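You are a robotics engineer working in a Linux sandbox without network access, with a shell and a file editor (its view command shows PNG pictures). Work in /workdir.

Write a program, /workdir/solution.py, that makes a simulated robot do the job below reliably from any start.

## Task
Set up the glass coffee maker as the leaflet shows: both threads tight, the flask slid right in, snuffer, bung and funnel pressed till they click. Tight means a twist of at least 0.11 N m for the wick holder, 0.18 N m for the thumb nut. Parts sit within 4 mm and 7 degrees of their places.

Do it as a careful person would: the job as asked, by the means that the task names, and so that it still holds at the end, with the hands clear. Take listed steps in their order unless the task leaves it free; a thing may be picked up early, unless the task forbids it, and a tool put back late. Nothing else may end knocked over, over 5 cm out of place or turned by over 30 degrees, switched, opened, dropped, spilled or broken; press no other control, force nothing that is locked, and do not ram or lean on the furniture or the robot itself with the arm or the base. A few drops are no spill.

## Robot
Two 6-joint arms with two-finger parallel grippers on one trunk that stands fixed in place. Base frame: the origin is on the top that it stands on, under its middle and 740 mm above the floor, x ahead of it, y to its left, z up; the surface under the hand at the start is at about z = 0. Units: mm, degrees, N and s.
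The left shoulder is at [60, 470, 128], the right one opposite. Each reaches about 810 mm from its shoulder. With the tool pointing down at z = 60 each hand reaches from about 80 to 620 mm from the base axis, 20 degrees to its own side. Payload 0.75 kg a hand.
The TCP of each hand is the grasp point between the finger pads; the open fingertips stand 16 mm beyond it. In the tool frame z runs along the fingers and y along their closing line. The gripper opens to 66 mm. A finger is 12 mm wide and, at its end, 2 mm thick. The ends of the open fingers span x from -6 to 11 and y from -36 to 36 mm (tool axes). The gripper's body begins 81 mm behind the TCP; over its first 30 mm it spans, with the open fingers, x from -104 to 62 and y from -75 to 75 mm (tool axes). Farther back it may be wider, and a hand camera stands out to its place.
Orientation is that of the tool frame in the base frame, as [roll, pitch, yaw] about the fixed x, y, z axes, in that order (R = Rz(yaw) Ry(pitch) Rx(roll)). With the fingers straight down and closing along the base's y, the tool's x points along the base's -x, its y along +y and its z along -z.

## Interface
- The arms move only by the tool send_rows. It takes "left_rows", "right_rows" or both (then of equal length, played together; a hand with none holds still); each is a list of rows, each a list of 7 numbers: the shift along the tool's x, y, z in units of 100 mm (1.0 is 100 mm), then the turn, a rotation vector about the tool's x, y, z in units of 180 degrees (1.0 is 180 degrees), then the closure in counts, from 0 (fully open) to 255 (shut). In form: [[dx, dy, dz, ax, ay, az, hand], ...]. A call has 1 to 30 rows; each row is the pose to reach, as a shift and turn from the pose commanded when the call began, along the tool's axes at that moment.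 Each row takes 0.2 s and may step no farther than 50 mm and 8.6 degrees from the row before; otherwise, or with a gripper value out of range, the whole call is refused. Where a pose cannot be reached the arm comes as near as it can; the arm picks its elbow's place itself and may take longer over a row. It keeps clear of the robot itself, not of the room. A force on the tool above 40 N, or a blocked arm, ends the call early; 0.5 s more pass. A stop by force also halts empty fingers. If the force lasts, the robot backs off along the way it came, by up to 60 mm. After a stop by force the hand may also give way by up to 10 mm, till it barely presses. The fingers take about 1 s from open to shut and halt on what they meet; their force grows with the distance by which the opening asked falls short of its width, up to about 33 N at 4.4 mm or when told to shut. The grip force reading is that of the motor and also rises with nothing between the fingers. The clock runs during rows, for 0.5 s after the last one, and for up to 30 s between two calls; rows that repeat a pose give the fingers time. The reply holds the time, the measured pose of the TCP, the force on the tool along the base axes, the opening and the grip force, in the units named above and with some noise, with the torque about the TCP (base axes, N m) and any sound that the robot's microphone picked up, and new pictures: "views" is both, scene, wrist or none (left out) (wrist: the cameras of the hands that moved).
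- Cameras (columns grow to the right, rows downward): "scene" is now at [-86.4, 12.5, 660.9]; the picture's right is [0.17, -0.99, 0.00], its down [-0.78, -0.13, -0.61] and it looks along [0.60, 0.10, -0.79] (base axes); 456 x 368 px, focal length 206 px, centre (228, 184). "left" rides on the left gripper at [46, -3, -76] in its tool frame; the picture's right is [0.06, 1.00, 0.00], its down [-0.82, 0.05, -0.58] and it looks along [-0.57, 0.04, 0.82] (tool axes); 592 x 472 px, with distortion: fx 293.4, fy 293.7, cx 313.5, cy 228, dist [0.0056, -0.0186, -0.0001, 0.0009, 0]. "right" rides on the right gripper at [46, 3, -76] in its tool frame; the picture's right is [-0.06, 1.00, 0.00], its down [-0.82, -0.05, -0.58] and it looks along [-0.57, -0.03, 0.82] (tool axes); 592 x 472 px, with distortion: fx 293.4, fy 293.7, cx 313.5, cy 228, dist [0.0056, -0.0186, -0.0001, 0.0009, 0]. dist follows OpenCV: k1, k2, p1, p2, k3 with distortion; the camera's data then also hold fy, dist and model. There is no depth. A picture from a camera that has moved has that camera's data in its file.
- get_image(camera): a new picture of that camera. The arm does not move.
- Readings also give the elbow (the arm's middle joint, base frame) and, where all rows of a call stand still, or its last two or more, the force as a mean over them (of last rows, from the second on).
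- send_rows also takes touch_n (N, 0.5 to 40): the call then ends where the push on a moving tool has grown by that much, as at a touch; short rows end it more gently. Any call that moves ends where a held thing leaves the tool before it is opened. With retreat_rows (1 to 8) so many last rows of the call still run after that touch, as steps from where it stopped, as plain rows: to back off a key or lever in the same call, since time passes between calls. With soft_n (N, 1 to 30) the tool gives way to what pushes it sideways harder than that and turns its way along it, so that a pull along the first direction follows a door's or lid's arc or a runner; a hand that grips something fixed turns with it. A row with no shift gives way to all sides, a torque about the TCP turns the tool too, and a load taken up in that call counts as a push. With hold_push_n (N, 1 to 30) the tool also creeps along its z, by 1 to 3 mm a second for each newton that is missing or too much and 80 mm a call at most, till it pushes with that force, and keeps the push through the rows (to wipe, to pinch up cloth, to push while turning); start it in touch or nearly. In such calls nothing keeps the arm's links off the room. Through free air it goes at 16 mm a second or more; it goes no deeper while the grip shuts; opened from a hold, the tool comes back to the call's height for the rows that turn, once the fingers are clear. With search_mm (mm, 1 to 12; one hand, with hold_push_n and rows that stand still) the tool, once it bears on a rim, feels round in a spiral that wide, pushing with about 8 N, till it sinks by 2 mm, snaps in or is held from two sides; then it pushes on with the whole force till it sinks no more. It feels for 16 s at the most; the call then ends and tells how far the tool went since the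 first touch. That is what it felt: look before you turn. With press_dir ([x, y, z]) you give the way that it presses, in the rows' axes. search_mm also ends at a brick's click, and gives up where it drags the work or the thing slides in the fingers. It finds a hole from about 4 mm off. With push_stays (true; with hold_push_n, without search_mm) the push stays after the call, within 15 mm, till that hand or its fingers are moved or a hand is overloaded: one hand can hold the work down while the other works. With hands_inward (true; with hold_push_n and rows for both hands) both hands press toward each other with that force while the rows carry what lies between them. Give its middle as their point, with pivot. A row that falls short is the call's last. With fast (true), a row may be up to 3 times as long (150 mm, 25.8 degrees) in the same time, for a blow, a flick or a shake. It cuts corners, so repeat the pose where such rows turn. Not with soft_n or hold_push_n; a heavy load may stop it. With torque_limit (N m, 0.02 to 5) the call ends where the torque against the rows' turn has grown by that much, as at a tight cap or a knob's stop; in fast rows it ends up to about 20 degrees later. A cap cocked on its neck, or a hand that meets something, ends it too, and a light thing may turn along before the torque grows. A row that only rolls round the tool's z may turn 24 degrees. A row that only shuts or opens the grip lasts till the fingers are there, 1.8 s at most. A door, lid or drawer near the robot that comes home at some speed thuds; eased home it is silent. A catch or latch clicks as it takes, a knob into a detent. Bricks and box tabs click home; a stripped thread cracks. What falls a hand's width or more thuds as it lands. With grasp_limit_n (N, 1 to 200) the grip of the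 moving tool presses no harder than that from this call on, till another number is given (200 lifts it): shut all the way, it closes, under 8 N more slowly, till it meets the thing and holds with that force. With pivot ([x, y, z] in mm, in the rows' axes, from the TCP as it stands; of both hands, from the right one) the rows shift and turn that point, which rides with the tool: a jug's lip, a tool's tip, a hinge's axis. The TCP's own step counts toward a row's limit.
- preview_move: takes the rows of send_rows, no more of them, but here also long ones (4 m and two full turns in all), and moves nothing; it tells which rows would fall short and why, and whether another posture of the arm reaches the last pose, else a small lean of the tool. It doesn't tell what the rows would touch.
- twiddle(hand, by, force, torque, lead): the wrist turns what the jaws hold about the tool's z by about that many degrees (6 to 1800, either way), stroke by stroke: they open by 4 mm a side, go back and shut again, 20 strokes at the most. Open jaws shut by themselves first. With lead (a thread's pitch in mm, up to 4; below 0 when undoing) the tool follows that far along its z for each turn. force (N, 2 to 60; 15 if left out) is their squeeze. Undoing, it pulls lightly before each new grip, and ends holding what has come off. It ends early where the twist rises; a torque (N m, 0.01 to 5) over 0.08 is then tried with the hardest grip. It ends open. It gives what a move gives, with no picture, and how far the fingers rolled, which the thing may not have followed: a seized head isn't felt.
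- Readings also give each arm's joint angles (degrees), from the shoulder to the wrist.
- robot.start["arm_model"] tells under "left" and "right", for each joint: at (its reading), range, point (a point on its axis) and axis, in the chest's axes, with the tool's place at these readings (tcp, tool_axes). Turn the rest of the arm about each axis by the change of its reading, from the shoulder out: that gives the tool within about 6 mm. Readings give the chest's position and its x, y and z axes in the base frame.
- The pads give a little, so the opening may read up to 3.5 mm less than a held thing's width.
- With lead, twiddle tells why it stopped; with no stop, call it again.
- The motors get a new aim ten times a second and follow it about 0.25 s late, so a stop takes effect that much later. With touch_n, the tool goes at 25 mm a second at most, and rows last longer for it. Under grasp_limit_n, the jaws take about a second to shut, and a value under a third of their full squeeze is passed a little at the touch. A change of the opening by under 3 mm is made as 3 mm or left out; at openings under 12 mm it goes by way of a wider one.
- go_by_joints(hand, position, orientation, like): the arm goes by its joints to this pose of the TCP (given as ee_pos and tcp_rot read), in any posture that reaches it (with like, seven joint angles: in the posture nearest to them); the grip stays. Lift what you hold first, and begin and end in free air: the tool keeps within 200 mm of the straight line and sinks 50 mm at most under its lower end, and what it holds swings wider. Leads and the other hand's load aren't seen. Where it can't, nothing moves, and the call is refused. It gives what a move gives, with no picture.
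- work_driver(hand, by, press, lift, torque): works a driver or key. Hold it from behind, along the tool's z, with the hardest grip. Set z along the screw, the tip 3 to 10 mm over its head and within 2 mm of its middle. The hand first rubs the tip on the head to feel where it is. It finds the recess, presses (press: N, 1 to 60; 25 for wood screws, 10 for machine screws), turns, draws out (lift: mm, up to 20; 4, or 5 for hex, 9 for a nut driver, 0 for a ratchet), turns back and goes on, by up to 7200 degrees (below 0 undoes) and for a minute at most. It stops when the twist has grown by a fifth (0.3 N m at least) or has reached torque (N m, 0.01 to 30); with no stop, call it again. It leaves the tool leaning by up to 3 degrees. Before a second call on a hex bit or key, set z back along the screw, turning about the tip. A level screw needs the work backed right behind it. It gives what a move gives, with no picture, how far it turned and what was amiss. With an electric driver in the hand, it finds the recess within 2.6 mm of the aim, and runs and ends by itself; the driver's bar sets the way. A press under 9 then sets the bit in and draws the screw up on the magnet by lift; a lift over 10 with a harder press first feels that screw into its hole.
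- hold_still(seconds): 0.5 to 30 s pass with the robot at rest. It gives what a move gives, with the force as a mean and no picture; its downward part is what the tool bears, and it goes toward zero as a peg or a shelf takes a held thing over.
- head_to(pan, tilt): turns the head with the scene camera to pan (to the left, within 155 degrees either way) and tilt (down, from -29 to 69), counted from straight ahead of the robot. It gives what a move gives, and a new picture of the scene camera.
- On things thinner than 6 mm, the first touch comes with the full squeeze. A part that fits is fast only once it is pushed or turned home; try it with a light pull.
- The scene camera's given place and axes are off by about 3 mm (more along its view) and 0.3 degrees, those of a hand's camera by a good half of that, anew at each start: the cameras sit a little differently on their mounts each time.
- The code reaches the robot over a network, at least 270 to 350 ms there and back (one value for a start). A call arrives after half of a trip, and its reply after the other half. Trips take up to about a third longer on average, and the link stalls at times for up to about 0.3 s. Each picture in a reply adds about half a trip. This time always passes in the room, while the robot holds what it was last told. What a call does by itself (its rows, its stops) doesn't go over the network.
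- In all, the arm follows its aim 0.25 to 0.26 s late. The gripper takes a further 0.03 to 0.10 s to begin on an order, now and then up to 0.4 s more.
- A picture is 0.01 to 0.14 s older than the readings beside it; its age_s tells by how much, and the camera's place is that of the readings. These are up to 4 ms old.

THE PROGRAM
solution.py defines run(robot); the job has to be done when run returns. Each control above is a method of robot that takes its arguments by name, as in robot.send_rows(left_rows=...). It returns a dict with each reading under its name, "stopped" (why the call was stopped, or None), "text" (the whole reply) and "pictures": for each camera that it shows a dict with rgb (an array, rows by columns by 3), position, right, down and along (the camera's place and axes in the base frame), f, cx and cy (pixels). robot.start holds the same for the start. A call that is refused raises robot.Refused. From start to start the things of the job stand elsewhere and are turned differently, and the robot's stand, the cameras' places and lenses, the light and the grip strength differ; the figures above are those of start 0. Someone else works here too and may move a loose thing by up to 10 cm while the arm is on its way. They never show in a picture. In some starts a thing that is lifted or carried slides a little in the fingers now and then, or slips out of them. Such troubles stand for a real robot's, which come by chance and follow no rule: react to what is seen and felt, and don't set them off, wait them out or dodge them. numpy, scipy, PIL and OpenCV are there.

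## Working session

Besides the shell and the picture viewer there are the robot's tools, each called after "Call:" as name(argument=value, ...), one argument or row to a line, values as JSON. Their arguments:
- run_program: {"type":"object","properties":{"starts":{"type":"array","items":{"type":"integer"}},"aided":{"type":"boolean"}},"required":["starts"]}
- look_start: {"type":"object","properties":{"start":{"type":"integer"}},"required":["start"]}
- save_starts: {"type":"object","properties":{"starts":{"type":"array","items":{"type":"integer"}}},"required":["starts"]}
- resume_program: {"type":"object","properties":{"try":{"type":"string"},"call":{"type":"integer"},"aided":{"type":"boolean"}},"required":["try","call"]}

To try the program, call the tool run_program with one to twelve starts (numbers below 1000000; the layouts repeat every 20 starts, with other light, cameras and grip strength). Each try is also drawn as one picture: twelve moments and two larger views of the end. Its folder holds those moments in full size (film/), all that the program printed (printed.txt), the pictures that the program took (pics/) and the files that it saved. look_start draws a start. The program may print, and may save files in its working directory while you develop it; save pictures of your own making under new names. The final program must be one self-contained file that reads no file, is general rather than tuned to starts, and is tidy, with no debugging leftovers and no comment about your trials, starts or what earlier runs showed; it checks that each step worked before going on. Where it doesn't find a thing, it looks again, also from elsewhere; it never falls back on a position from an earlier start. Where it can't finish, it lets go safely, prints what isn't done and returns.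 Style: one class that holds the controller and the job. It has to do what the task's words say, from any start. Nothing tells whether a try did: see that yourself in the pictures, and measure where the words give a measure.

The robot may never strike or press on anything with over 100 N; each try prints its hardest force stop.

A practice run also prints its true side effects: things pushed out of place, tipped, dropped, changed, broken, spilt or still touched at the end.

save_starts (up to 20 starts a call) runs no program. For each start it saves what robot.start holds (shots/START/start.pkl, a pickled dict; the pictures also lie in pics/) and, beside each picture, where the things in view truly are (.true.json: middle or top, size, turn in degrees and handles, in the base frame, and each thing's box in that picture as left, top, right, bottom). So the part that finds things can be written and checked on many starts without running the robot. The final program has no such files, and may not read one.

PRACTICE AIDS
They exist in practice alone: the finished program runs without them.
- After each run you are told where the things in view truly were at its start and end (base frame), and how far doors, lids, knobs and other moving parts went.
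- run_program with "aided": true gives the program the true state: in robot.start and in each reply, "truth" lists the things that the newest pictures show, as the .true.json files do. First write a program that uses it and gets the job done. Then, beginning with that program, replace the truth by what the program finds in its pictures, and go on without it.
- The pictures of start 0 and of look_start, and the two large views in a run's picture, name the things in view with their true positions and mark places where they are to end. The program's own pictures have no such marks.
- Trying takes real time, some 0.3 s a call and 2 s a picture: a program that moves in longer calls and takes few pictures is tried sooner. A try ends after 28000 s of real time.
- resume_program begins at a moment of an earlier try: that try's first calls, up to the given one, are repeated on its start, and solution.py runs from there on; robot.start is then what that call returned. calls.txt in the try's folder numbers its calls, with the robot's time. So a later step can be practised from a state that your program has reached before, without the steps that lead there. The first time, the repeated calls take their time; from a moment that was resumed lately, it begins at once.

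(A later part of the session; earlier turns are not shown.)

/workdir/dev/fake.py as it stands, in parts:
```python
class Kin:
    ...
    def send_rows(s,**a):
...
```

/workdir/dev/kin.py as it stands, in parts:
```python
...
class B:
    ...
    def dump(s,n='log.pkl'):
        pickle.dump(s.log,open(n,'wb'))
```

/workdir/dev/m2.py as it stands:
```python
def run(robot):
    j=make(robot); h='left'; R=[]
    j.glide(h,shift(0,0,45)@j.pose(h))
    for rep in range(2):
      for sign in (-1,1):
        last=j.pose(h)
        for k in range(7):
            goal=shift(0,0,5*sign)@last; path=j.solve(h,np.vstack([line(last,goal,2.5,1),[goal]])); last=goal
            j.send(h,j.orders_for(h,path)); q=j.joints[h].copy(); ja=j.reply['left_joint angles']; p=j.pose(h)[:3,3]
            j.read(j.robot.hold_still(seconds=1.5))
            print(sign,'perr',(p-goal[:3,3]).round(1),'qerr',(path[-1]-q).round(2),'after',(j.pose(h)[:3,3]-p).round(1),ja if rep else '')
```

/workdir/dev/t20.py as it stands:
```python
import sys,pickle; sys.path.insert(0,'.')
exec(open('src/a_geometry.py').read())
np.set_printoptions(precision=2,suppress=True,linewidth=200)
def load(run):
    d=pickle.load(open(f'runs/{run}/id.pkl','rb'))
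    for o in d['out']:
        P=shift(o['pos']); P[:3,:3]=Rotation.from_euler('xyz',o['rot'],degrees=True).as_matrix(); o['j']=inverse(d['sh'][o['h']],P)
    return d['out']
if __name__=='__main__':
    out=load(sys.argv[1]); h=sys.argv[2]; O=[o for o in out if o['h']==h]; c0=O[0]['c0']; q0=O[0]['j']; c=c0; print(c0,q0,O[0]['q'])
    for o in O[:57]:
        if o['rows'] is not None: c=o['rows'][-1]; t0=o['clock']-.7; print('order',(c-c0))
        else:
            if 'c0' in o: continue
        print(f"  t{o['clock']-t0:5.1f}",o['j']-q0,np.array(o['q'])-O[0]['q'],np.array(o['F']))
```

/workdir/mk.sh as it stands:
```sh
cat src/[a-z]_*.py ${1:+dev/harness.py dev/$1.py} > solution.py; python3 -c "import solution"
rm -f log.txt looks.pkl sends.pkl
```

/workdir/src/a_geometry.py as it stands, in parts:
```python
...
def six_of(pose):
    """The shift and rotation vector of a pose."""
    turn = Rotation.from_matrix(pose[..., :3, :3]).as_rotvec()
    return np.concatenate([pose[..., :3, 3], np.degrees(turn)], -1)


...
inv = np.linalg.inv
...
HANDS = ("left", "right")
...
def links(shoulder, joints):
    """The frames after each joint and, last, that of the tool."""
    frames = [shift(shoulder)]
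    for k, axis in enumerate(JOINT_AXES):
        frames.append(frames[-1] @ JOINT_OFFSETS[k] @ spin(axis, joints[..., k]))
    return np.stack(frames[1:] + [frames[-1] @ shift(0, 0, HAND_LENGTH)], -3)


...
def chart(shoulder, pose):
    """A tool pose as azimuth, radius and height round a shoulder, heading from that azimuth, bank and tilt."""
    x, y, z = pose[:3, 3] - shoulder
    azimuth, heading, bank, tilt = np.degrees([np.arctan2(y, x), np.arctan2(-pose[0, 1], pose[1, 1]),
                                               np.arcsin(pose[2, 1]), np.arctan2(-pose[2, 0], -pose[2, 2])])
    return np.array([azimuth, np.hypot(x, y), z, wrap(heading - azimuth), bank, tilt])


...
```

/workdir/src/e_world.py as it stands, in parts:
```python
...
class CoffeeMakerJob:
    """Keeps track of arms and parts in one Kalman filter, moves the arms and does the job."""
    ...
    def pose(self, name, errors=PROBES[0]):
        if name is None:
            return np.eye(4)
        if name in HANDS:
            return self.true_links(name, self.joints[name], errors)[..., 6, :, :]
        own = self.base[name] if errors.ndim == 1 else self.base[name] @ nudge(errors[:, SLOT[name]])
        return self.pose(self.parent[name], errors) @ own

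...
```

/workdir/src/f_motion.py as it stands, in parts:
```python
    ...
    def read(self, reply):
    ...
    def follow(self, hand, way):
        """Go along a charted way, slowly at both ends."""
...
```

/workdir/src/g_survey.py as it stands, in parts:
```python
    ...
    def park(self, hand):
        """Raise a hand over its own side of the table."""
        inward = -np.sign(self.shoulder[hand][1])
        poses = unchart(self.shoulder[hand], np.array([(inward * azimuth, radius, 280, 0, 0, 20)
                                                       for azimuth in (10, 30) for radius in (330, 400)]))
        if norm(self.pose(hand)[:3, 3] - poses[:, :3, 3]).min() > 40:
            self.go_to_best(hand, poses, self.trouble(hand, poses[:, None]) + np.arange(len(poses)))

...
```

```bash
cd /workdir && cat > dev/t21.py <<'E'
exec(open('dev/t20.py').read().split("if __name__")[0])
out=load(sys.argv[1]); O=[o for o in out if o['h']=='left']; c0=O[0]['c0']; q0=O[0]['j']; c=c0; z=np.zeros(3)
for o in O[57:110]:
    if o['rows'] is not None:
        st=six_of(inv(links(z,c)[6])@links(z,o['rows'][-1])[6]); d=o['rows'][-1]-np.vstack([c,o['rows']])[-2]; c=o['rows'][-1]; n=len(o['rows'])
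        print(n,'last',d,'c-q',c-c0-o['j']+q0,'tool',six_of(inv(links(z,o['j']-q0+c0)[6])@links(z,c)[6]))
    else: print(' '*44,'c-q',c-c0-o['j']+q0)
E
python3 dev/t21.py 046_start13 | cut -c1-150; python3 - <<'E'
import pickle
d=pickle.load(open('/workdir/runs/046_start13/id.pkl','rb'))
print(d['out'][200]['text'])
E
```

```text
3 last [ 0.3   1.11 -0.39 -2.92 -1.81 -1.36] c-q [ 0.11  0.24  0.   -0.06 -0.03 -0.18] tool [ 0.5   1.15  1.23  0.07  0.11 -0.4 ]
                                             c-q [ 0.06  0.23 -0.04  0.07  0.02 -0.21]
2 last [-0.82 -0.12 -0.13  0.75  0.57 -0.25] c-q [-0.33 -0.06 -0.35  0.18  0.36 -0.3 ] tool [-1.36 -1.89 -1.24  0.15  0.08  0.19]
1 last [-0.2   1.23 -0.71 -1.97  0.54 -1.43] c-q [-0.45  0.49 -0.93  0.12  0.3  -0.75] tool [-3.96 -0.59 -0.28  0.21 -0.   -0.16]
3 last [ 0.39 -0.33  0.6   0.27 -0.13  0.16] c-q [-0.13 -0.52  0.33  0.56 -0.26 -0.12] tool [ 1.34 -0.45 -1.29 -0.57  0.08  0.24]
                                             c-q [-0.19 -0.53  0.33  0.48 -0.32 -0.22]
2 last [-0.66  1.01 -0.5  -0.37 -0.58  0.48] c-q [-0.54  0.15 -0.7   0.2   0.02  0.11] tool [-4.09 -1.15 -1.13 -0.06 -0.23  0.84]
3 last [ 0.48 -0.08 -0.23  0.7   0.29 -0.24] c-q [ 0.   -0.08 -0.4   0.25 -0.08 -0.48] tool [-1.76  1.13 -2.29 -0.5  -0.21 -0.2 ]
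4 last [-0.6  -0.83  0.38 -1.93  0.46  0.02] c-q [-0.84 -0.21  0.19  0.1   0.08 -0.43] tool [-0.63 -4.98  1.2   0.54  0.13  0.24]
                                             c-q [-0.87 -0.15  0.08  0.23  0.15 -0.44]
1 last [-0.61 -0.04 -0.42  1.17 -0.96  0.78] c-q [-0.69 -0.2  -0.33  0.55 -0.23 -0.03] tool [-2.75 -1.78 -1.3  -0.35 -0.13  0.9 ]
2 last [ 0.36  0.83 -0.96  0.13  0.19  0.43] c-q [-0.04  0.24 -0.55 -0.02 -0.18  0.02] tool [-3.    1.47 -0.9  -0.26 -0.35  0.19]
5 last [-0.03 -0.34 -0.12 -0.42  0.26 -0.09] c-q [-0.24 -0.38 -0.46 -0.07  0.07 -0.28] tool [-3.53 -2.16 -3.71 -0.19 -0.57  0.29]
                                             c-q [-0.21 -0.39 -0.4  -0.09  0.03 -0.23]
3 last [ 0.67  2.5  -0.98 -0.5  -0.35 -0.63] c-q [-0.07  0.42 -0.39  0.21 -0.01 -0.28] tool [-0.93  1.67  0.96 -0.08  0.16 -0.17]
3 last [ 0.62 -0.68  0.    0.04  0.09  0.07] c-q [ 0.23 -0.73 -0.13  0.03 -0.32  0.2 ] tool [-2.13  0.33 -5.37 -0.88 -0.79  0.43]
2 last [ 0.73  0.38  0.05 -0.35 -0.49 -0.25] c-q [ 0.2  -0.    0.38 -0.25 -0.08  0.21] tool [ 1.61  0.24  1.25  0.17  0.03 -0.19]
                                             c-q [ 0.16 -0.02  0.35 -0.15 -0.14  0.13]
1 last [ 0.18 -1.4  -0.16 -2.1  -0.78 -0.25] c-q [ 0.21 -0.62  0.14 -0.03 -0.15 -0.19] tool [-0.43 -0.47 -3.38 -0.48 -0.45 -0.11]
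3 last [-0.18  2.27 -0.65 -1.81 -0.25 -0.74] c-q [ 0.13  0.02 -0.46  0.03  0.06 -0.28] tool [-1.87  1.12 -2.11 -0.29 -0.24 -0.16]
4 last [-0.54  0.03  0.35  0.14 -0.02  0.51] c-q [-0.39 -0.12  0.47  0.21 -0.24  0.24] tool [ 1.35 -1.73  2.07  0.13  0.23  0.44]
                                             c-q [-0.35 -0.19  0.47  0.13 -0.23  0.26]
4 last [ 1.58 -2.29  1.45  2.41  2.11  2.96] c-q [ 0.26 -0.47  0.45  0.37  0.2   0.26] tool [ 3.47 -0.29 -1.21 -0.26  0.39  0.18]
3 last [ 0.16  0.06 -0.26 -0.08 -0.01 -0.59] c-q [ 0.28 -0.23 -0.34  0.07  0.04 -0.42] tool [-1.24  1.25 -3.34 -0.52 -0.31 -0.35]
1 last [-0.86  1.    0.74 -0.13 -1.24 -0.5 ] c-q [-0.33  0.11  0.44  0.12 -0.15 -0.38] tool [ 1.75 -1.25  3.15  0.33  0.37 -0.35]
                                             c-q [-0.29  0.08  0.42  0.11 -0.1  -0.37]
5 last [ 0.04 -0.14 -0.16 -0.16 -0.31 -0.17] c-q [-0.03 -0.54 -0.36 -0.27  0.05  0.04] tool [-3.5  -1.91 -4.68 -0.23 -0.79  0.4 ]
3 last [-1.38 -0.2   0.63  1.02  1.38  1.22] c-q [-0.61 -0.42  0.12  0.55  0.11 -0.05] tool [ 0.21 -3.26 -0.77 -0.04  0.26  0.71]
5 last [ 0.27  0.46 -0.28  0.06  0.04 -0.38] c-q [ 0.14  0.17 -0.68  0.07  0.09 -0.45] tool [-2.51  1.91 -2.29 -0.35 -0.24 -0.31]
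                                             c-q [ 0.14  0.13 -0.61  0.07  0.06 -0.44]
1 last [-1.41 -1.27 -0.24 -0.93 -1.04  0.48] c-q [-0.49 -0.52 -0.63  0.02 -0.1  -0.04] tool [-5.38 -2.84 -4.87 -0.39 -0.85  0.88]
4 last [ 0.11 -0.1   0.1  -0.13 -0.12  0.04] c-q [-0.02 -0.55  0.02 -0.03 -0.23  0.14] tool [-1.55 -1.05 -3.12 -0.43 -0.55  0.41]
5 last [-0.54 -0.74  0.    0.01  0.2   0.58] c-q [-0.36 -0.45  0.38 -0.05 -0.11  0.53] tool [ 0.05 -3.23 -0.3   0.15 -0.16  0.82]
                                             c-q [-0.32 -0.42  0.36 -0.07 -0.1   0.57]
4 last [-0.04  0.16  0.13 -0.21  0.24  0.09] c-q [-0.37  0.24  0.19 -0.14  0.26  0.23] tool [ 0.86 -2.37  2.84  0.76  0.36  0.26]
1 last [ 0.91 -0.3  -0.44  1.83 -1.73 -1.98] c-q [-0.01 -0.07 -0.26  0.55 -0.52 -0.55] tool [-1.37  2.65 -1.54 -0.91 -0.2  -0.22]
2 last [-0.5  -0.07 -0.15 -0.37  0.63  0.19] c-q [-0.33 -0.24 -0.26 -0.23  0.07 -0.02] tool [-2.84 -2.66 -1.93  0.14 -0.47  0.39]
                                             c-q [-0.33 -0.19 -0.28 -0.09  0.04 -0.06]
1 last [ 0.3   0.07 -0.4  -0.25 -0.85  0.95] c-q [-0.05 -0.25 -0.08 -0.09 -0.52  0.33] tool [-2.39  0.34 -1.74 -0.48 -0.64  0.49]
4 last [ 0.15  0.06  0.06  0.07  0.03 -0.07] c-q [ 0.06 -0.01  0.2   0.13 -0.04 -0.23] tool [ 1.38  0.42  0.71 -0.04  0.2  -0.32]
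3 last [-0.28 -0.29  0.04  0.14 -0.94 -0.76] c-q [-0.28 -0.27  0.38 -0.06 -0.27 -0.17] tool [ 0.13 -2.01  0.61  0.09 -0.15 -0.02]
                                             c-q [-0.26 -0.25  0.33 -0.07 -0.23 -0.16]
3 last [-0.14  0.15 -0.03 -0.2  -0.08 -0.21] c-q [-0.54  0.13  0.2   0.18 -0.2  -0.55] tool [ 0.13 -1.72  2.64  0.27  0.22 -0.25]
2 last [-2.28 -0.   -1.68 -0.7  -0.3  -1.07] c-q [-0.38 -0.53 -0.71  0.12  0.03 -0.59] tool [-5.03 -2.39 -5.55 -0.47 -0.77  0.32]
1 last [ 0.96  1.04  1.94  0.34 -0.88  0.91] c-q [-0.    0.28  0.17  0.4  -0.19 -0.23] tool [ 1.91  1.86  2.36 -0.15  0.46 -0.32]
                                             c-q [-0.05  0.28  0.11  0.42 -0.17 -0.3 ]
4 last [-0.04 -1.88  0.17  0.17  1.1   1.01] c-q [-0.43 -0.51 -0.44  0.21  0.34  0.03] tool [-2.82 -3.39 -4.04 -0.12 -0.28  0.87]
2 last [ 0.35  0.08  0.33  0.19 -0.44 -0.25] c-q [ 0.16 -0.37  0.29  0.3  -0.11 -0.45] tool [ 1.69  0.46 -1.23 -0.42  0.09 -0.44]
2 last [-0.34 -0.01 -0.18 -0.02 -0.71 -0.04] c-q [ 0.03 -0.57  0.3   0.11 -0.04 -0.14] tool [ 0.81 -1.33 -2.06 -0.27 -0.13  0.01]
                                             c-q [ 0.02 -0.55  0.26  0.12 -0.03 -0.15]
5 last [ 0.02  0.3  -0.12  0.28  0.01  0.2 ] c-q [-0.03  0.19 -0.32  0.5   0.1   0.12] tool [ 0.04  1.57 -0.23 -0.29  0.33  0.36]
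1 last [-0.28 -1.27  0.32 -1.22  0.08 -1.33] c-q [-0.35 -0.45  0.01  0.03 -0.25 -0.32] tool [-2.   -2.24 -1.93 -0.22 -0.45  0.17]
5 last [ 0.34 -0.18 -0.1  -0.07  0.01 -0.14] c-q [ 0.35 -0.61 -0.37 -0.1  -0.08 -0.31] tool [-2.65  0.52 -5.83 -0.75 -0.8  -0.14]
clock: 684.4
left_ee_pos: [390.6, 478.9, 325.5]
left_tcp_rot: [179.7, 38.4, 149.6]
left_force: [-0.2, -1.2, -0.7]
left_mean force: [-1.03, -0.49, -0.61]
left_torque: [-0.04, 0.01, -0.01]
left_finger_g
```

```bash
cd /workdir && cat > dev/t21.py <<'E'
exec(open('dev/t20.py').read().split("if __name__")[0])
for run in sys.argv[1:]:
    out=load(run); O=[o for o in out if o['h']=='left']; c0=O[0]['c0']; q0=O[0]['j']; c=c0; z=np.zeros(3); print(run)
    for k in range(8):
        c=O[1+7*k]['rows'][-1]; a,b=O[2+7*k],O[7+7*k]
        P,Q=links(z,b['j']-q0+c0)[6],links(z,c)[6]
        print(f'{(c-c0)[0]:5.2f}','q-c 2s',a['j']-q0-c+c0,'30s',b['j']-q0-c+c0,'tool',six_of(inv(Q)@P))
E
python3 dev/t21.py 046_start13 046_start3 046_start8 | cut -c1-170
```

```text
046_start13
 0.15 q-c 2s [-0.14 -0.17  0.16 -0.15 -0.14 -0.15] 30s [-0.05 -0.08  0.13 -0.16 -0.2  -0.12] tool [-0.39 -0.45  0.21  0.02 -0.21 -0.16]
-0.15 q-c 2s [ 0.06  0.21 -0.15 -0.06  0.16  0.09] 30s [ 0.06  0.21 -0.09 -0.12  0.16 -0.01] tool [ 0.09  0.24  0.71  0.22  0.11 -0.15]
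 0.30 q-c 2s [-0.14 -0.19  0.38 -0.37  0.04 -0.07] 30s [-0.06 -0.1   0.1  -0.22  0.07 -0.07] tool [-0.2  -1.36 -0.07  0.23 -0.11 -0.08]
-0.30 q-c 2s [ 0.42  0.53 -0.38 -0.02  0.33  0.48] 30s [ 0.29  0.27 -0.11 -0.11  0.27  0.42] tool [0.87 1.36 0.56 0.16 0.22 0.09]
 0.60 q-c 2s [ 0.03 -0.26  0.65 -0.49  0.09  0.11] 30s [ 0.31 -0.12  0.28 -0.49  0.19  0.29] tool [ 1.11 -0.71 -0.09  0.34 -0.12 -0.16]
-0.60 q-c 2s [ 0.35  0.43 -0.44  0.01  0.48  0.28] 30s [ 0.19  0.14 -0.1   0.05  0.38  0.1 ] tool [ 1.14  0.58  0.01  0.14  0.32 -0.05]
 1.20 q-c 2s [ 0.14 -0.32  0.67 -0.73  0.05  0.09] 30s [ 0.3  -0.14  0.21 -0.49  0.22  0.18] tool [ 0.81 -0.84 -0.43  0.33 -0.16 -0.22]
-1.20 q-c 2s [ 0.85  0.39 -0.27 -0.41  0.37  0.82] 30s [ 0.72  0.3  -0.1  -0.51  0.38  0.79] tool [ 1.07  2.42 -0.05  0.22  0.04  0.01]
046_start3
 0.15 q-c 2s [-0.14 -0.17  0.19 -0.16 -0.16 -0.14] 30s [-0.11 -0.14  0.24 -0.14 -0.26 -0.15] tool [-0.19 -0.82  0.41  0.02 -0.21 -0.16]
-0.15 q-c 2s [ 0.21  0.19 -0.11 -0.47  0.43  0.19] 30s [ 0.23  0.21 -0.15 -0.52  0.49  0.29] tool [-0.05 -0.57  0.19  0.58  0.01 -0.07]
 0.30 q-c 2s [ 0.22 -0.27  0.4  -0.97 -0.03  0.44] 30s [ 0.23 -0.13  0.34 -0.65  0.01  0.47] tool [ 0.46 -1.05  0.27  0.38 -0.31 -0.  ]
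-0.30 q-c 2s [ 0.32  0.25  0.3  -0.41 -0.12  0.71] 30s [ 0.27  0.07  0.46 -0.54 -0.12  0.7 ] tool [ 1.56  0.1   1.93  0.36 -0.08  0.08]
 0.60 q-c 2s [-0.05 -0.18  0.88 -0.58 -0.15  0.22] 30s [ 0.09 -0.02  0.41 -0.56 -0.01  0.34] tool [ 0.9  -1.33  1.5   0.51 -0.13 -0.08]
-0.60 q-c 2s [ 0.69  0.63 -0.3  -0.51  0.38  1.01] 30s [ 0.49  0.43  0.01 -0.54  0.29  0.84] tool [1.26 1.66 1.68 0.46 0.14 0.1 ]
 1.20 q-c 2s [ 0.15 -0.22  0.68 -0.58  0.04  0.44] 30s [ 0.32 -0.05  0.21 -0.5   0.11  0.56] tool [ 0.72 -0.21  0.04  0.28 -0.18  0.11]
-1.20 q-c 2s [ 0.55  0.51 -0.49 -0.39  0.45  0.76] 30s [ 0.31  0.36 -0.29 -0.39  0.39  0.53] tool [-0.29  0.96  0.3   0.36  0.05  0.14]
046_start8
 0.15 q-c 2s [-0.09 -0.17  0.17 -0.22 -0.07 -0.01] 30s [ 0.16 -0.   -0.08 -0.32  0.12  0.18] tool [-0.58 -0.12 -0.67  0.14 -0.2  -0.  ]
-0.15 q-c 2s [ 0.4   0.25 -0.32  0.07  0.31  0.41] 30s [ 0.3   0.21 -0.15  0.06  0.2   0.47] tool [ 0.81  1.84 -0.04 -0.06  0.21  0.24]
 0.30 q-c 2s [ 0.18 -0.22  0.23 -0.51 -0.09  0.37] 30s [ 0.43 -0.1   0.14 -0.6  -0.02  0.44] tool [-0.02  0.42 -0.73  0.12 -0.41 -0.08]
-0.30 q-c 2s [ 0.73  0.39 -0.22 -0.03  0.03  0.73] 30s [ 0.51  0.13  0.12 -0.14 -0.09  0.71] tool [ 1.38  2.69  0.35 -0.18  0.02  0.17]
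 0.60 q-c 2s [-0.07 -0.13  0.43 -0.32 -0.01  0.09] 30s [ 0.18  0.03 -0.1  -0.26  0.16  0.26] tool [-0.33  0.1  -0.56  0.13 -0.12  0.08]
-0.60 q-c 2s [ 0.88  0.56 -0.48 -0.2   0.46  0.71] 30s [ 0.67  0.36 -0.18 -0.34  0.36  0.64] tool [ 1.06  2.84  0.06  0.13  0.13 -0.04]
 1.20 q-c 2s [-0.02  0.    0.27 -0.42  0.24  0.48] 30s [ 0.29  0.19 -0.16 -0.43  0.36  0.69] tool [-0.09  0.26 -0.15  0.37 -0.06  0.33]
-1.20 q-c 2s [ 0.65  0.39 -0.34 -0.09  0.38  0.53] 30s [ 0.4   0.17  0.02 -0.07  0.21  0.41] tool [ 1.54  1.78  0.32  0.02  0.23 -0.  ]
```

```bash
cd /workdir && cat > dev/m3.py <<'E'

def run(robot):
    j=CoffeeMakerJob(robot); j.leaflet=np.array([(0,0,1,-5000.)]); rng=np.random.default_rng(1); out=[]
    for h in HANDS: j.park(h)
    tag=''
    def rec(r,rows):
        out.append(dict(tag=tag,h=h,rows=rows,clock=r['clock'],pos=r[h+'_ee_pos'],rot=r[h+'_tcp_rot'],q=r[h+'_joint angles'],F=r[h+'_force'],T=r[h+'_torque'],text=r['text'][:200]))
    for h,ch in (('right',(0,450,60,20,0,15)),):
        sh=j.shoulder[h]
        j.follow(h,np.array([chart(sh,j.pose(h)),ch])); rec(robot.hold_still(seconds=30),None)
        c0=j.order[h].copy(); c=c0.copy(); E=np.eye(6)
        def send(orders):
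            nonlocal c
            P=links(sh,np.vstack([c,orders]))[:,6]; st=six_of(inv(P[0])@P[1:])/np.repeat([100,180],3)
            rec(robot.send_rows(**{h+'_rows':[[*s,0] for s in st.tolist()]}),np.array(orders)); c=np.array(orders[-1])
        out[-1]['c0']=c0
        tag='zero'
        for k in range(6): send([c]*3)
        tag='j5 small'
        for k in range(14): send([c+.07*E[4]]*3)
        tag='j1 small'
        for k in range(16): send([c+.07*E[0]]*3)
        tag='j2 small'
        for k in range(16): send([c+.07*E[1]]*3)
        tag='j3 small'
        for k in range(16): send([c+.07*E[2]]*3)
        tag='return'
        for k in range(8): send(list(c-np.outer([1,2,3,3,2,1,.5,0,0,0],np.ones(6))))
        tag='return slow'
        for k in range(8): send(list(c-np.outer([.5,1,1,1,.9,.8,.7,.6,.5,.4,.3,.2,.1,0,0,0],np.ones(6))))
        tag='all .2'
        for k in range(14): send([c+.2]*3)
    pickle.dump(dict(out=out,sh=j.shoulder),open('id.pkl','wb'))
E
sh mk.sh m3; cat > dev/t21.py <<'E'
exec(open('dev/t20.py').read().split("if __name__")[0])
O=load(sys.argv[1]); c0=O[0]['c0']; q0=O[0]['j']; z=np.zeros(3); tag=None
for o in O[1:]:
    c=o['rows'][-1]
    if o['tag']!=tag: tag=o['tag']; print(tag)
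    P,Q=links(z,o['j']-q0+c0)[6],links(z,c)[6]
    print(' q-c',o['j']-q0-c+c0,'pos',(P-Q)[:3,3].round(1))
E
```

```text
(no output)
```

Call:
run_program(
  starts=[13],
  aided=true,
)

```text
start 13: the program ran to its end; ended at 225 s after 102 calls; force stops 0; side effects: none; picture: runs/047_start13/film.png
truly, at the start (base frame, mm): coffee maker stand middle [145.0, 32.0, 104.0], turned 71.0 degrees; spirit burner middle [251.0, -133.0, 18.0], turned 102.0 degrees; flask bracket middle [239.0, -300.0, 10.0], turned 64.0 degrees; coffee flask middle [186.0, 222.0, 63.0], turned 79.0 degrees; filter rod middle [39.0, 309.0, 75.0], turned 78.0 degrees; funnel lid middle [305.0, 333.0, 17.0], turned 93.0 degrees; wick holder middle [361.0, -90.0, 14.0], turned 128.0 degrees; snuffer cap middle [346.0, -184.0, 9.0], turned 110.0 degrees; thumb nut middle [186.0, -432.0, 12.0], turned 98.0 degrees; rubber bung middle [281.0, 133.0, 12.0], turned 72.0 degrees; glass funnel middle [22.0, 231.0, 127.0], turned 78.0 degrees; funnel holder middle [24.0, 261.0, 65.0], turned 78.0 degrees
truly, at the end (base frame, mm): coffee maker stand middle [145.0, 32.0, 104.0], turned 71.0 degrees; spirit burner middle [251.0, -133.0, 18.0], turned 102.0 degrees; flask bracket middle [239.0, -300.0, 10.0], turned 64.0 degrees; coffee flask middle [186.0, 222.0, 63.0], turned 79.0 degrees; filter rod middle [39.0, 309.0, 75.0], turned 78.0 degrees; funnel lid middle [305.0, 333.0, 17.0], turned 93.0 degrees; wick holder middle [361.0, -90.0, 14.0], turned 128.0 degrees; snuffer cap middle [346.0, -184.0, 9.0], turned 110.0 degrees; thumb nut middle [186.0, -432.0, 12.0], turned 98.0 degrees; rubber bung middle [281.0, 133.0, 12.0], turned 72.0 degrees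; glass funnel middle [22.0, 231.0, 127.0], turned 78.0 degrees
```

```bash
cd /workdir && python3 dev/t21.py 047_start13
```

```text
zero
 q-c [0. 0. 0. 0. 0. 0.] pos [0. 0. 0.]
 q-c [0. 0. 0. 0. 0. 0.] pos [0. 0. 0.]
 q-c [0. 0. 0. 0. 0. 0.] pos [0. 0. 0.]
 q-c [0. 0. 0. 0. 0. 0.] pos [0. 0. 0.]
 q-c [ 0.01 -0.    0.   -0.   -0.    0.01] pos [-0.   0.1  0. ]
 q-c [ 0.01 -0.    0.   -0.   -0.    0.01] pos [-0.   0.1  0. ]
j5 small
 q-c [ 0.01 -0.   -0.02 -0.   -0.05  0.02] pos [0.2 0.1 0.2]
 q-c [ 0.01 -0.   -0.02 -0.   -0.12  0.02] pos [0.5 0.1 0.2]
 q-c [ 0.01 -0.    0.   -0.   -0.21  0.01] pos [0.7 0.  0.2]
 q-c [ 0.03 -0.    0.   -0.01 -0.28  0.03] pos [0.9 0.1 0.2]
 q-c [ 0.03 -0.02  0.04 -0.01 -0.38  0.03] pos [1.1 0.1 0.2]
 q-c [ 0.03 -0.04  0.07 -0.01 -0.46  0.02] pos [1.2 0.1 0.3]
 q-c [ 0.02 -0.08  0.12 -0.08 -0.12  0.04] pos [-0.1 -0.1 -0. ]
 q-c [ 0.02 -0.06  0.07 -0.08 -0.17  0.05] pos [ 0.2 -0.1  0.1]
 q-c [ 0.03 -0.06  0.08 -0.08 -0.24  0.06] pos [ 0.4 -0.1  0.2]
 q-c [ 0.03 -0.06  0.08 -0.08 -0.31  0.06] pos [ 0.7 -0.1  0.3]
 q-c [ 0.03 -0.06  0.06 -0.08 -0.36  0.06] pos [ 0.9 -0.1  0.4]
 q-c [ 0.05 -0.08  0.1  -0.09 -0.46  0.07] pos [ 1.  -0.   0.4]
 q-c [ 0.05 -0.08  0.12 -0.09 -0.55  0.07] pos [ 1.3 -0.   0.3]
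 q-c [ 0.1  -0.06  0.08 -0.19 -0.1   0.07] pos [-0.1  0.1 -0. ]
j1 small
 q-c [ 0.04 -0.05  0.05 -0.22 -0.09  0.19] pos [ 0.  -0.4  0.1]
 q-c [-0.01 -0.05  0.05 -0.22 -0.09  0.2 ] pos [ 0.  -0.9  0.1]
 q-c [-0.02 -0.06  0.06 -0.26 -0.11  0.38] pos [ 0.  -1.   0.1]
 q-c [-0.07 -0.07  0.07 -0.24 -0.09  0.29] pos [-0.1 -1.3  0.2]
 q-c [-0.12 -0.05  0.04 -0.25 -0.09  0.31] pos [ 0.  -1.8  0.2]
 q-c [-0.15 -0.06  0.04 -0.26 -0.09  0.35] pos [ 0.  -2.   0.2]
 q-c [-0.03  0.01 -0.01 -0.25 -0.11  0.34] pos [ 0.4 -1.1 -0. ]
 q-c [-0.09  0.01 -0.01 -0.26 -0.11  0.36] pos [ 0.4 -1.5 -0. ]
 q-c [-0.1  -0.03  0.08 -0.26 -0.37  0.31] pos [ 0.9 -1.7 -0. ]
 q-c [-0.14 -0.1   0.13 -0.26 -0.36  0.34] pos [ 0.6 -2.   0.2]
 q-c [ 0.03 -0.05  0.07 -0.32 -0.26  0.4 ] pos [ 0.5 -0.9  0.1]
 q-c [-0.03 -0.04  0.03 -0.32 -0.24  0.41] pos [ 0.6 -1.3  0.2]
 q-c [-0.05 -0.03 -0.01  0.04 -0.38  0.15] pos [ 1.3 -0.4  0.6]
 q-c [-0.17  0.   -0.02  0.14 -0.35  0.07] pos [ 1.3 -0.9  0.5]
 q-c [-0.22 -0.02  0.02  0.14 -0.38  0.08] pos [ 1.2 -1.4  0.4]
 q-c [-0.28 -0.02  0.04  0.14 -0.4   0.09] pos [ 1.2 -1.8  0.3]
j2 small
 q-c [-0.24 -0.06  0.05  0.08 -0.02  0.05] pos [-0.1 -1.6  0.2]
 q-c [-0.18 -0.11  0.01  0.07 -0.01  0.12] pos [-0.1 -1.2  0.9]
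 q-c [-0.19 -0.19  0.01  0.11 -0.09  0.1 ] pos [ 0.1 -1.1  1.5]
 q-c [-0.2  -0.23 -0.03  0.13 -0.07 -0.02] pos [ 0.1 -1.1  2.1]
 q-c [-0.17 -0.33  0.03  0.12 -0.32  0.01] pos [ 0.6 -1.   2.7]
 q-c [-0.14 -0.4   0.12  0.06 -0.55  0.04] pos [ 1.  -1.   2.9]
 q-c [-0.11 -0.48  0.21  0.06 -0.63  0.06] pos [ 0.8 -0.8  3. ]
 q-c [-0.08 -0.5   0.19  0.01 -0.57  0.11] pos [ 0.6 -0.7  3.3]
 q-c [-0.13 -0.46  0.23  0.1  -0.14  0.02] pos [-0.9 -0.7  2.4]
 q-c [-0.13 -0.51  0.25  0.1  -0.18  0.02] pos [-0.9 -0.7  2.6]
 q-c [-0.07 -0.52  0.21  0.04 -0.34  0.09] pos [-0.3 -0.5  3.1]
 q-c [-0.06 -0.59  0.23  0.03 -0.36  0.1 ] pos [-0.3 -0.4  3.5]
 q-c [-0.04 -0.6   0.17  0.03 -0.36  0.12] pos [-0.1 -0.3  4. ]
 q-c [-0.04 -0.67  0.2   0.03 -0.39  0.12] pos [-0.2 -0.3  4.3]
 q-c [-0.02 -0.75  0.29  0.04 -0.68  0.03] pos [ 0.4 -0.1  4.7]
 q-c [-0.04 -0.7   0.27 -0.05 -0.39  0.13] pos [-0.5 -0.5  4.1]
j3 small
 q-c [-0.02 -0.69  0.23 -0.05 -0.43  0.14] pos [-0.2 -0.4  4.3]
 q-c [ 0.   -0.73  0.29 -0.11 -0.65  0.18] pos [ 0.3 -0.4  4.5]
 q-c [ 0.01 -0.69  0.21 -0.11 -0.69  0.18] pos [ 0.8 -0.4  4.6]
 q-c [ 0.01 -0.62  0.35 -0.08 -0.74  0.15] pos [ 0.5 -0.3  3.3]
 q-c [ 0.03 -0.64  0.57 -0.12 -0.93  0.15] pos [ 0.2 -0.3  2.2]
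 q-c [ 0.04 -0.65  0.56  0.04 -0.46 -0.09] pos [-1.3  0.4  2.1]
 q-c [ 0.04 -0.61  0.45  0.04 -0.46 -0.09] pos [-0.8  0.4  2.4]
 q-c [ 0.04 -0.6   0.4   0.04 -0.48 -0.09] pos [-0.6  0.4  2.7]
 q-c [ 0.05 -0.6   0.36  0.04 -0.52 -0.08] pos [-0.3  0.5  2.9]
 q-c [ 0.03 -0.6   0.32  0.09 -0.64 -0.12] pos [0.3 0.4 3.2]
 q-c [ 0.05 -0.54  0.28  0.09 -0.72 -0.11] pos [0.8 0.5 3.2]
 q-c [ 0.06 -0.61  0.32 -0.04 -0.5  -0.06] pos [-0.2  0.2  3.1]
 q-c [ 0.07 -0.56  0.22 -0.09 -0.42 -0.03] pos [-0.   0.2  3.3]
 q-c [ 0.05 -0.57  0.33 -0.02 -0.47 -0.09] pos [-0.3  0.2  2.7]
 q-c [ 0.06 -0.58  0.3  -0.02 -0.49 -0.08] pos [-0.1  0.3  3.1]
 q-c [ 0.06 -0.6   0.29 -0.02 -0.54 -0.09] pos [0.1 0.3 3.3]
return
 q-c [-0.36 -1.04  0.26  0.01 -0.48 -0.36] pos [-0.4 -2.8  6.9]
 q-c [-0.27 -0.58 -0.17  0.12 -0.24 -0.41] pos [ 1.  -1.8  5.7]
 q-c [-0.27 -0.92  0.09  0.2  -0.35 -0.43] pos [-0.  -1.5  6.9]
 q-c [-0.2  -0.89  0.26 -0.03 -0.32 -0.3 ] pos [-0.8 -1.7  5.6]
 q-c [-0.22 -0.72 -0.15 -0.07 -0.31 -0.19] pos [ 1.  -2.   6.7]
 q-c [-0.36 -0.46 -0.52  0.05 -0.14 -0.35] pos [ 2.2 -2.7  6.8]
 q-c [-0.36 -0.71 -0.1   0.08 -0.3  -0.48] pos [ 0.8 -2.6  6.4]
 q-c [-0.34 -1.08  0.49  0.19 -0.82 -0.43] pos [-0.2 -2.1  6.1]
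return slow
 q-c [-0.25 -0.76  0.21 -0.07 -0.53 -0.35] pos [ 0.2 -2.3  5. ]
 q-c [-0.27 -0.76  0.44  0.18 -0.76 -0.47] pos [ 0.2 -1.6  3.9]
 q-c [-0.43 -0.79  0.12  0.1  -0.43 -0.57] pos [ 0.3 -3.1  5.8]
 q-c [-0.38 -0.76  0.39  0.19 -0.26 -0.48] pos [-1.3 -2.3  3.8]
 q-c [-0.29 -0.68  0.09  0.06 -0.32 -0.33] pos [ 0.1 -2.1  5. ]
 q-c [-0.32 -0.75  0.37  0.19 -0.46 -0.52] pos [-0.5 -1.9  4.1]
 q-c [-0.31 -0.71 -0.02  0.08 -0.16 -0.44] pos [ 0.  -2.2  5.8]
 q-c [-0.34 -0.74  0.26  0.18 -0.59 -0.53] pos [ 0.3 -2.1  4.7]
all .2
 q-c [-0.51 -0.83  0.06  0.13 -0.29 -0.65] pos [ 0.1 -3.5  6.3]
 q-c [-0.39 -0.84  0.2   0.13 -0.4  -0.55] pos [-0.  -2.6  5.6]
 q-c [-0.27 -0.75 -0.08  0.02 -0.26 -0.27] pos [ 0.7 -2.   6.4]
 q-c [-0.34 -0.72  0.05  0.12 -0.48 -0.39] pos [ 1.  -2.3  5.6]
 q-c [-0.22 -0.78  0.11  0.09 -0.6  -0.26] pos [ 1.1 -1.5  5.7]
 q-c [-0.24 -0.84  0.25  0.05 -0.7  -0.27] pos [ 0.9 -1.8  5.3]
 q-c [-0.25 -0.98  0.39  0.03 -0.71 -0.34] pos [ 0.2 -1.9  5.5]
 q-c [-0.27 -1.01  0.42  0.03 -0.81 -0.36] pos [ 0.5 -2.1  5.6]
 q-c [-0.33 -0.8   0.28  0.14 -0.41 -0.4 ] pos [-0.  -2.1  4.7]
 q-c [-0.36 -0.68  0.12  0.12 -0.4  -0.39] pos [ 0.7 -2.3  4.6]
 q-c [-0.34 -0.64 -0.15  0.05 -0.11 -0.28] pos [ 1.  -2.4  5.7]
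 q-c [-0.29 -0.52 -0.19  0.1  -0.09 -0.21] pos [ 1.2 -1.8  5. ]
 q-c [-0.37 -0.73  0.17  0.12 -0.57 -0.31] pos [ 1.2 -2.4  4.7]
 q-c [-0.42 -0.76  0.12  0.16 -0.61 -0.33] pos [ 1.6 -2.6  5.2]
```

```bash
cd /workdir && cat > sl <<'E'
#!/bin/sh
# sl RUN END N : the N calls before END, only moves and misfits
./lg $1 $(($2-${3:-12})) $2 "lost|went|stand|burner|flask|funnel|filter|lid|bung|thumb|snuffer|wick|bracket" | grep -v LOOK | sed -E 's/install\///; s/ T\[[^]]*\]//'
E
chmod +x sl; for a in "045_start3 101" "045_start8 71" "045_start14 103" "045_start17 134" "045_start17 160"; do echo "## $a"; ./sl $a 10; done
```

```text
## 045_start3 101
91 t236 line_up/settle r n7 p[210. -29.8 60.4] F[-0.6 -2.5 0. ] g29.9
92 t239 line_up/settle r n7 p[207.4 -29.8 60.1] F[-0.2 -0.9 -1.2] g29.9
93 t241 line_up/settle r n7 p[208.9 -28.9 65.6] F[-0.8 -0.2 -0.9] g29.9
94 t243 line_up/settle r n7 p[208. -30.8 59.8] F[-0.7 -0.7 -1.1] g29.9
 misfit wick holder [ 0.22 -0.72 -1.88] lean 0.3 doubt 0.24
 misfit wick holder [ 0.22 -0.72 -1.88] lean 0.3 doubt 0.24
97 t249 slide_in r n3 p[207.9 -29.3 59.6] F[0.5 1.2 2. ] g29.9
98 t250 slide_in r n3 p[208.5 -29.4 58.2] F[0.4 0.4 7. ] g29.9
 misfit wick holder [-0.78 0.62 5.02] lean 0.4 doubt 0.28
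101 t258 glide r n3 p[207.9 -31.6 57.2] F[ 0.1 0.8 -1.6] g29.9
!!! the wick holder did not go in ['step', 'install']
=== install wick holder call 101 t258 wall 250 cpu 58
## 045_start8 71
62 t164 line_up/glide r n5 p[151.7 -35.8 74.5] F[-0.7 1.6 -0.4] g29.7
63 t167 line_up/settle r n7 p[152.7 -36.8 66.3] F[-0.5 -2.2 -1.5] g29.7
64 t169 line_up/settle r n7 p[151.9 -35.5 67.9] F[-0.3 -2.3 -1.5] g29.7
 misfit wick holder [-0.21 0. 0.17] lean 0.3 doubt 0.26
 misfit wick holder [-0.21 0. 0.17] lean 0.3 doubt 0.26
67 t173 slide_in r n3 p[151.8 -33.9 64.8] F[0.3 0.5 4.6] g29.7
68 t174 slide_in r n3 p[151.9 -33.7 64.8] F[-1.4 -2.1 10.3] g29.7
 misfit wick holder [-2.11 0.63 5.5 ] lean 0.5 doubt 0.31
71 t179 glide r n4 p[150.8 -35.1 66.6] F[ 0.1 0.3 -1.3] g29.7
!!! the wick holder did not go in ['step', 'install']
=== install wick holder call 71 t179 wall 165 cpu 36
## 045_start14 103
93 t242 line_up/settle r n7 p[221.1 10. 63.4] F[-1.3 -3.7 -1.5] g29.9
94 t244 line_up/settle r n7 p[218.9 13.1 66. ] F[-0.1 1.8 -1.1] g29.9
95 t246 line_up/settle r n7 p[219.5 10.6 62.3] F[-1.5 -3.2 -0.7] g29.9
96 t249 line_up/settle r n7 p[219.9 11.5 66.1] F[-1.4 -4.2 -2.1] g29.9
 misfit wick holder [-0.48 -0.31 1.87] lean 0.4 doubt 0.25
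 misfit wick holder [-0.48 -0.31 1.87] lean 0.4 doubt 0.25
99 t253 slide_in r n3 p[220.5 13.1 61.6] F[0.4 0. 3.9] g29.9
100 t255 slide_in r n3 p[220.6 13.3 61.6] F[-0.9 1.5 8.9] g29.9
 misfit wick holder [ 0.35 -2.19 5.88] lean 0.6 doubt 0.32
103 t260 glide r n4 p[219.4 12.1 64.3] F[ 1. 3.5 -1.3] g29.9
!!! the wick holder did not go in ['step', 'install']
=== install wick holder call 103 t260 wall 235 cpu 55
## 045_start17 134
124 t288 line_up/settle l n7 p[192.6 -24. 69.6] F[ 0.5 -2.2 -0.4] g30.0
125 t290 line_up/settle l n7 p[192.9 -22.7 66.6] F[ 0.1 0.3 -0.5] g30.0
126 t292 line_up/settle l n7 p[192. -23.1 67.9] F[-1. 3.4 -1.2] g30.0
127 t295 line_up/settle l n7 p[193.2 -24.1 68.8] F[ 1. -0.9 -0.8] g30.0
 misfit wick holder [-0.35 0.52 0.69] lean 0.2 doubt 0.20
 misfit wick holder [-0.35 0.52 0.69] lean 0.2 doubt 0.20
130 t299 slide_in l n3 p[192.5 -25.1 65.5] F[ 0.2 -0.8 1.4] g30.0
131 t300 slide_in l n3 p[192.8 -25.5 64.4] F[-0.2 -1.4 10.2] g29.9
 misfit wick holder [-0.25 2.09 4.77] lean 0.6 doubt 0.27
134 t305 glide l n4 p[193.3 -24.4 68.2] F[-0.7 3.6 -1.4] g29.9
!!! the wick holder did not go in ['step', 'install']
=== install wick holder call 134 t305 wall 258 cpu 40
## 045_start17 160
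150 t347 line_up/settle l n7 p[194.3 -23.6 66.3] F[ 0.8 -4.3 -0.9] g29.9
151 t349 line_up/settle l n7 p[193.3 -22.9 70.6] F[-1.6 4.9 -1.6] g29.9
152 t351 line_up/settle l n7 p[193.3 -26.6 68.4] F[-0.2 1.5 0.3] g29.9
153 t354 line_up/settle l n7 p[193.6 -24.9 67. ] F[ 0.2 1. -0.7] g29.9
 misfit wick holder [-0.25 0.05 -1.08] lean 0.3 doubt 0.23
 misfit wick holder [-0.25 0.05 -1.08] lean 0.3 doubt 0.23
156 t357 slide_in l n3 p[193.3 -26.2 65.4] F[-0.5 -0.2 2.8] g29.9
157 t359 slide_in l n3 p[193.5 -26.8 64.2] F[ 0.2 -0.1 5. ] g29.9
 misfit wick holder [-0.48 2.11 4.58] lean 0.7 doubt 0.28
160 t363 glide l n3 p[193.3 -26.9 71.3] F[-0.3 0.4 0.1] g29.9
!!! the wick holder did not go in ['step', 'install']
=== install wick holder call 160 t363 wall 308 cpu 47
```

```bash
cd /workdir && for a in "045_start5 306" "045_start13 360" "045_start17 357" "045_start17 381" ; do echo "## $a"; ./sl $a 10; done; for a in "045_start5 666" "045_start8 716" "045_start14 729" "045_start14 743" "045_start17 730" "045_start17 753"; do echo "## $a"; ./sl $a 9; done
```

```text
## 045_start5 306
296 t731 line_up/settle r n7 p[184.1 -29.7 225.8] F[1.1 4.3 1.1] g23.2
297 t733 line_up/settle r n7 p[182.7 -30.2 229.3] F[0.6 5.1 1.2] g23.2
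 misfit bracket [-0.15 0.14 0.3 ] lean 0.3 doubt 0.41
 misfit bracket [-0.15 0.14 0.3 ] lean 0.3 doubt 0.41
300 t738 slide_in r n4 p[182. -31.5 225.1] F[0.8 6.6 3.5] g23.2
301 t740 slide_in r n4 p[181.6 -31.5 217.4] F[1.9 5.4 1. ] g23.2
302 t741 slide_in r n4 p[181.8 -31.8 212.7] F[1.9 6.4 2.9] g23.2
303 t743 slide_in r n4 p[181.8 -32. 212.6] F[1.6 4.1 6.6] g23.2
 misfit bracket [-1.63 0.73 17.65] lean 1.0 doubt 0.58
306 t748 glide r n7 p[181.5 -32.9 232. ] F[-0.5 -1.2 -1.5] g23.2
!!! the bracket did not go in ['step', 'install']
=== install bracket call 306 t748 wall 575 cpu 115
## 045_start13 360
350 t829 line_up/settle r n7 p[132.2 -6.5 232.3] F[-0.5 3.2 0.6] g23.1
351 t831 line_up/settle r n7 p[132.8 -7.5 232.5] F[0.8 3.4 0.5] g23.1
 misfit bracket [-0.64 -0.12 0.2 ] lean 0.3 doubt 0.49
 misfit bracket [-0.64 -0.12 0.2 ] lean 0.3 doubt 0.49
354 t836 slide_in r n4 p[132.3 -7.9 226.2] F[0.8 6.2 1. ] g23.1
355 t838 slide_in r n4 p[132.1 -7.4 221.1] F[-0.2 6.4 1.3] g23.1
356 t840 slide_in r n4 p[131.9 -7.4 215.6] F[0.6 5.4 3.6] g23.1
357 t841 slide_in r n4 p[131.9 -7.5 215.8] F[0. 4.4 8.2] g23.1
 misfit bracket [-0.61 0.87 17.44] lean 1.2 doubt 0.63
360 t847 glide r n7 p[131.5 -9.1 235.4] F[-0.4 -4.4 -2.5] g23.1
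!!! the bracket did not go in ['step', 'install']
=== install bracket call 360 t847 wall 660 cpu 113
## 045_start17 357
347 t774 line_up/settle l n7 p[239.8 34.2 227.7] F[ 0.3 1.8 -1.8] g23.1
348 t776 line_up/settle l n7 p[238.7 33.3 227.7] F[ 1.5 -2. -0.3] g23.1
 misfit bracket [-0.03 -0.25 -0.85] lean 0.2 doubt 0.33
 misfit bracket [-0.03 -0.25 -0.85] lean 0.2 doubt 0.33
351 t780 slide_in l n4 p[238.8 33.4 221.7] F[ 3.5 -7. 1.9] g23.1
352 t782 slide_in l n4 p[239. 33.4 214.1] F[ 3. -7.2 1.7] g23.1
353 t783 slide_in l n4 p[239. 33.5 213.9] F[ 1.6 -5.5 5.1] g23.1
354 t785 slide_in l n4 p[238.9 33.5 213.8] F[ 1.8 -3.8 7.7] g23.1
 misfit bracket [ 0.05 0.24 19.05] lean 1.5 doubt 0.53
357 t790 glide l n6 p[238.6 33.4 231.4] F[ 0.2 -1.8 1.2] g23.1
!!! the bracket did not go in ['step', 'install']
=== install bracket call 357 t790 wall 607 cpu 84
## 045_start17 381
 misfit bracket [-0.28 -0.14 -1.23] lean 0.3 doubt 0.27
 misfit bracket [-0.28 -0.14 -1.23] lean 0.3 doubt 0.27
372 t824 slide_in l n4 p[241.9 31.1 225.4] F[ 2.9 -4.8 0.5] g23.1
373 t825 slide_in l n4 p[242.1 30.7 215.7] F[ 3.6 -7.4 2.3] g23.1
374 t827 slide_in l n4 p[241.3 31.9 213.1] F[ 2.5 -5.8 5.3] g23.1
375 t828 slide_in l n4 p[240.4 31.9 206. ] F[ 0.5 -6.1 0.7] g23.1
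376 t830 slide_in l n4 p[240.6 31.4 201.6] F[ 0.8 -4.1 2.2] g23.1
 misfit bracket [0.68 0.34 6.16] lean 0.5 doubt 0.54
377 t832 press_home/press l n4 p[240.4 31.8 198.5] F[ 0.1 -0.6 1.8] g23.1
378 t833 press_home/press l n4 p[240.6 31.3 199. ] F[ 1.5 -2.5 0.1] g23.1
 misfit bracket [0.68 0.31 3.68] lean 0.3 doubt 0.35
381 t839 glide l n10 p[240.8 32.2 231.2] F[ 0.2 -0.7 0. ] g23.1
!!! the bracket did not go in ['step', 'install']
=== install bracket call 381 t839 wall 650 cpu 90
## 045_start5 666
657 t1617 line_up/glide l n3 p[214.1 82.2 433.9] F[ 0.6 0.8 -2.1] g4.0
658 t1620 line_up/settle l n7 p[215.2 81.1 429.7] F[ 0.8 -4.6 2.9] g4.0
659 t1622 line_up/settle l n7 p[213.7 83.4 430.5] F[ 0.4 -2.3 0.5] g4.0
 misfit funnel [ 0.61 -0.72 0.81] lean 0.5 doubt 0.60
 misfit funnel [ 0.61 -0.72 0.81] lean 0.5 doubt 0.60
662 t1630 slide_in l n4 p[213.8 86.1 427.6] F[ 0.8 -4.1 6.2] g4.0
663 t1632 slide_in l n4 p[213.7 88.7 427.1] F[ 0.3 -3.3 8.2] g4.0
 misfit funnel [ 0.19 0.72 112.63] lean 1.6 doubt 0.81
666 t1639 glide l n4 p[214.1 84.2 430.9] F[ 0. -0.4 -1.6] g4.0
!!! the funnel did not go in ['step', 'install']
=== install funnel call 666 t1639 wall 1249 cpu 220
## 045_start8 716
 misfit funnel [ 1.41 -1.22 -1.68] lean 0.1 doubt 0.63
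708 t1663 line_up/glide l n3 p[182.6 -39.5 439.9] F[ 0.1 -4. 4.3] g4.8
709 t1665 line_up/settle l n7 p[181.4 -39.4 433.8] F[ 0. -0.6 -0.5] g4.8
 misfit funnel [-0.28 0.16 0.04] lean 0.1 doubt 0.62
 misfit funnel [-0.28 0.16 0.04] lean 0.1 doubt 0.62
712 t1670 slide_in l n4 p[180.9 -37.9 430.4] F[ 0.1 -6. 6.4] g4.8
713 t1672 slide_in l n4 p[181.1 -35.2 430. ] F[-0.3 -4.5 9.2] g4.8
 misfit funnel [ 0.01 1.15 111.05] lean 1.2 doubt 1.00
716 t1676 glide l n4 p[182. -37.9 433.2] F[-0.6 6.8 -7. ] g4.8
!!! the funnel did not go in ['step', 'install']
=== install funnel call 716 t1676 wall 1355 cpu 186
## 045_start14 729
720 t1634 line_up/settle l n7 p[245.2 27.2 433.8] F[ 1.5 -6.6 4.9] g3.4
721 t1636 line_up/settle l n7 p[248. 29.7 433.7] F[-1.2 1.5 -3.8] g3.4
722 t1639 line_up/settle l n7 p[247.2 27.8 433.9] F[-1.4 2.6 -5.3] g3.4
 misfit funnel [-0.52 -0.61 0.99] lean 0.3 doubt 0.66
 misfit funnel [-0.52 -0.61 0.99] lean 0.3 doubt 0.66
725 t1643 slide_in l n4 p[246.6 29.4 430.3] F[ 1.6 -6.1 5.4] g3.4
726 t1645 slide_in l n4 p[246. 33.1 429.9] F[ 1.1 -2.8 9.3] g3.2
 misfit funnel [ -1.5 -0.06 111.96] lean 1.1 doubt 0.98
729 t1650 glide l n4 p[246.1 30. 436.5] F[-1.6 7. -6.8] g3.2
!!! the funnel did not go in ['step', 'install']
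=== install funnel call 729 t1650 wall 1205 cpu 188
## 045_start14 743
735 t1668 line_up/glide l n3 p[246.5 25.9 436.5] F[ 1.3 -4.9 4.4] g3.2
736 t1670 line_up/settle l n7 p[244.5 27.7 433.8] F[ 2.3 -6.4 5.4] g3.2
 misfit funnel [-0.59 0.07 -1.44] lean 0.4 doubt 0.69
 misfit funnel [-0.59 0.07 -1.44] lean 0.4 doubt 0.69
739 t1675 slide_in l n4 p[244.2 29.8 431.7] F[ 0.2 -6. 6.1] g3.2
740 t1676 slide_in l n4 p[243.7 32.9 431.3] F[-0.2 -3.6 6.4] g3.2
 misfit funnel [ -2.77 -0.23 111.27] lean 0.6 doubt 0.88
743 t1681 glide l n4 p[245. 30.3 436.5] F[-0.9 1.9 -2.9] g3.2
!!! the funnel did not go in ['step', 'install']
=== install funnel call 743 t1681 wall 1246 cpu 196
## 045_start17 730
721 t1648 line_up/glide r n4 p[174.4 -49.2 440.5] F[2.1 3.9 3. ] g4.0
722 t1650 line_up/settle r n7 p[173.9 -46.9 432.3] F[3.7 7. 6.1] g4.0
 misfit funnel [ 0.15 -0.59 -1.52] lean 0.3 doubt 0.67
 misfit funnel [ 0.15 -0.59 -1.52] lean 0.3 doubt 0.67
725 t1654 slide_in r n4 p[173.5 -48.1 428.9] F[4.6 6. 6.1] g4.0
726 t1656 slide_in r n4 p[171.8 -49.9 426.5] F[2. 5.5 7.4] g4.0
727 t1658 slide_in r n4 p[170. -52.5 425.6] F[1.9 1.2 6.4] g4.0
 misfit funnel [ 0.37 -1.95 107.08] lean 1.2 doubt 0.99
730 t1662 glide r n5 p[171.8 -49.9 434.5] F[-1.8 -3.3 -6.8] g4.0
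!!! the funnel did not go in ['step', 'install']
=== install funnel call 730 t1662 wall 1357 cpu 175
## 045_start17 753
744 t1697 line_up/settle r n7 p[171.6 -48.9 433. ] F[ 0.4 -0.1 -2.8] g3.9
745 t1699 line_up/settle r n7 p[172.1 -47. 435.4] F[-1.3 -3.3 -4.2] g3.9
746 t1702 line_up/settle r n7 p[171.7 -48.5 435.6] F[-0.3 -0.6 -2.5] g3.9
 misfit funnel [-0.76 0.02 1.82] lean 0.3 doubt 0.65
 misfit funnel [-0.76 0.02 1.82] lean 0.3 doubt 0.65
749 t1706 slide_in r n4 p[172.5 -46.7 428.5] F[3.2 5.8 5.2] g3.9
750 t1708 slide_in r n4 p[170.4 -50.2 427.8] F[1.5 3.9 9.4] g3.9
 misfit funnel [ -1.39 1.56 109.19] lean 1.4 doubt 0.96
753 t1713 glide r n5 p[172.7 -47.5 434.5] F[-2.1 -3.4 -5.7] g3.9
!!! the funnel did not go in ['step', 'install']
=== install funnel call 753 t1713 wall 1403 cpu 184
```

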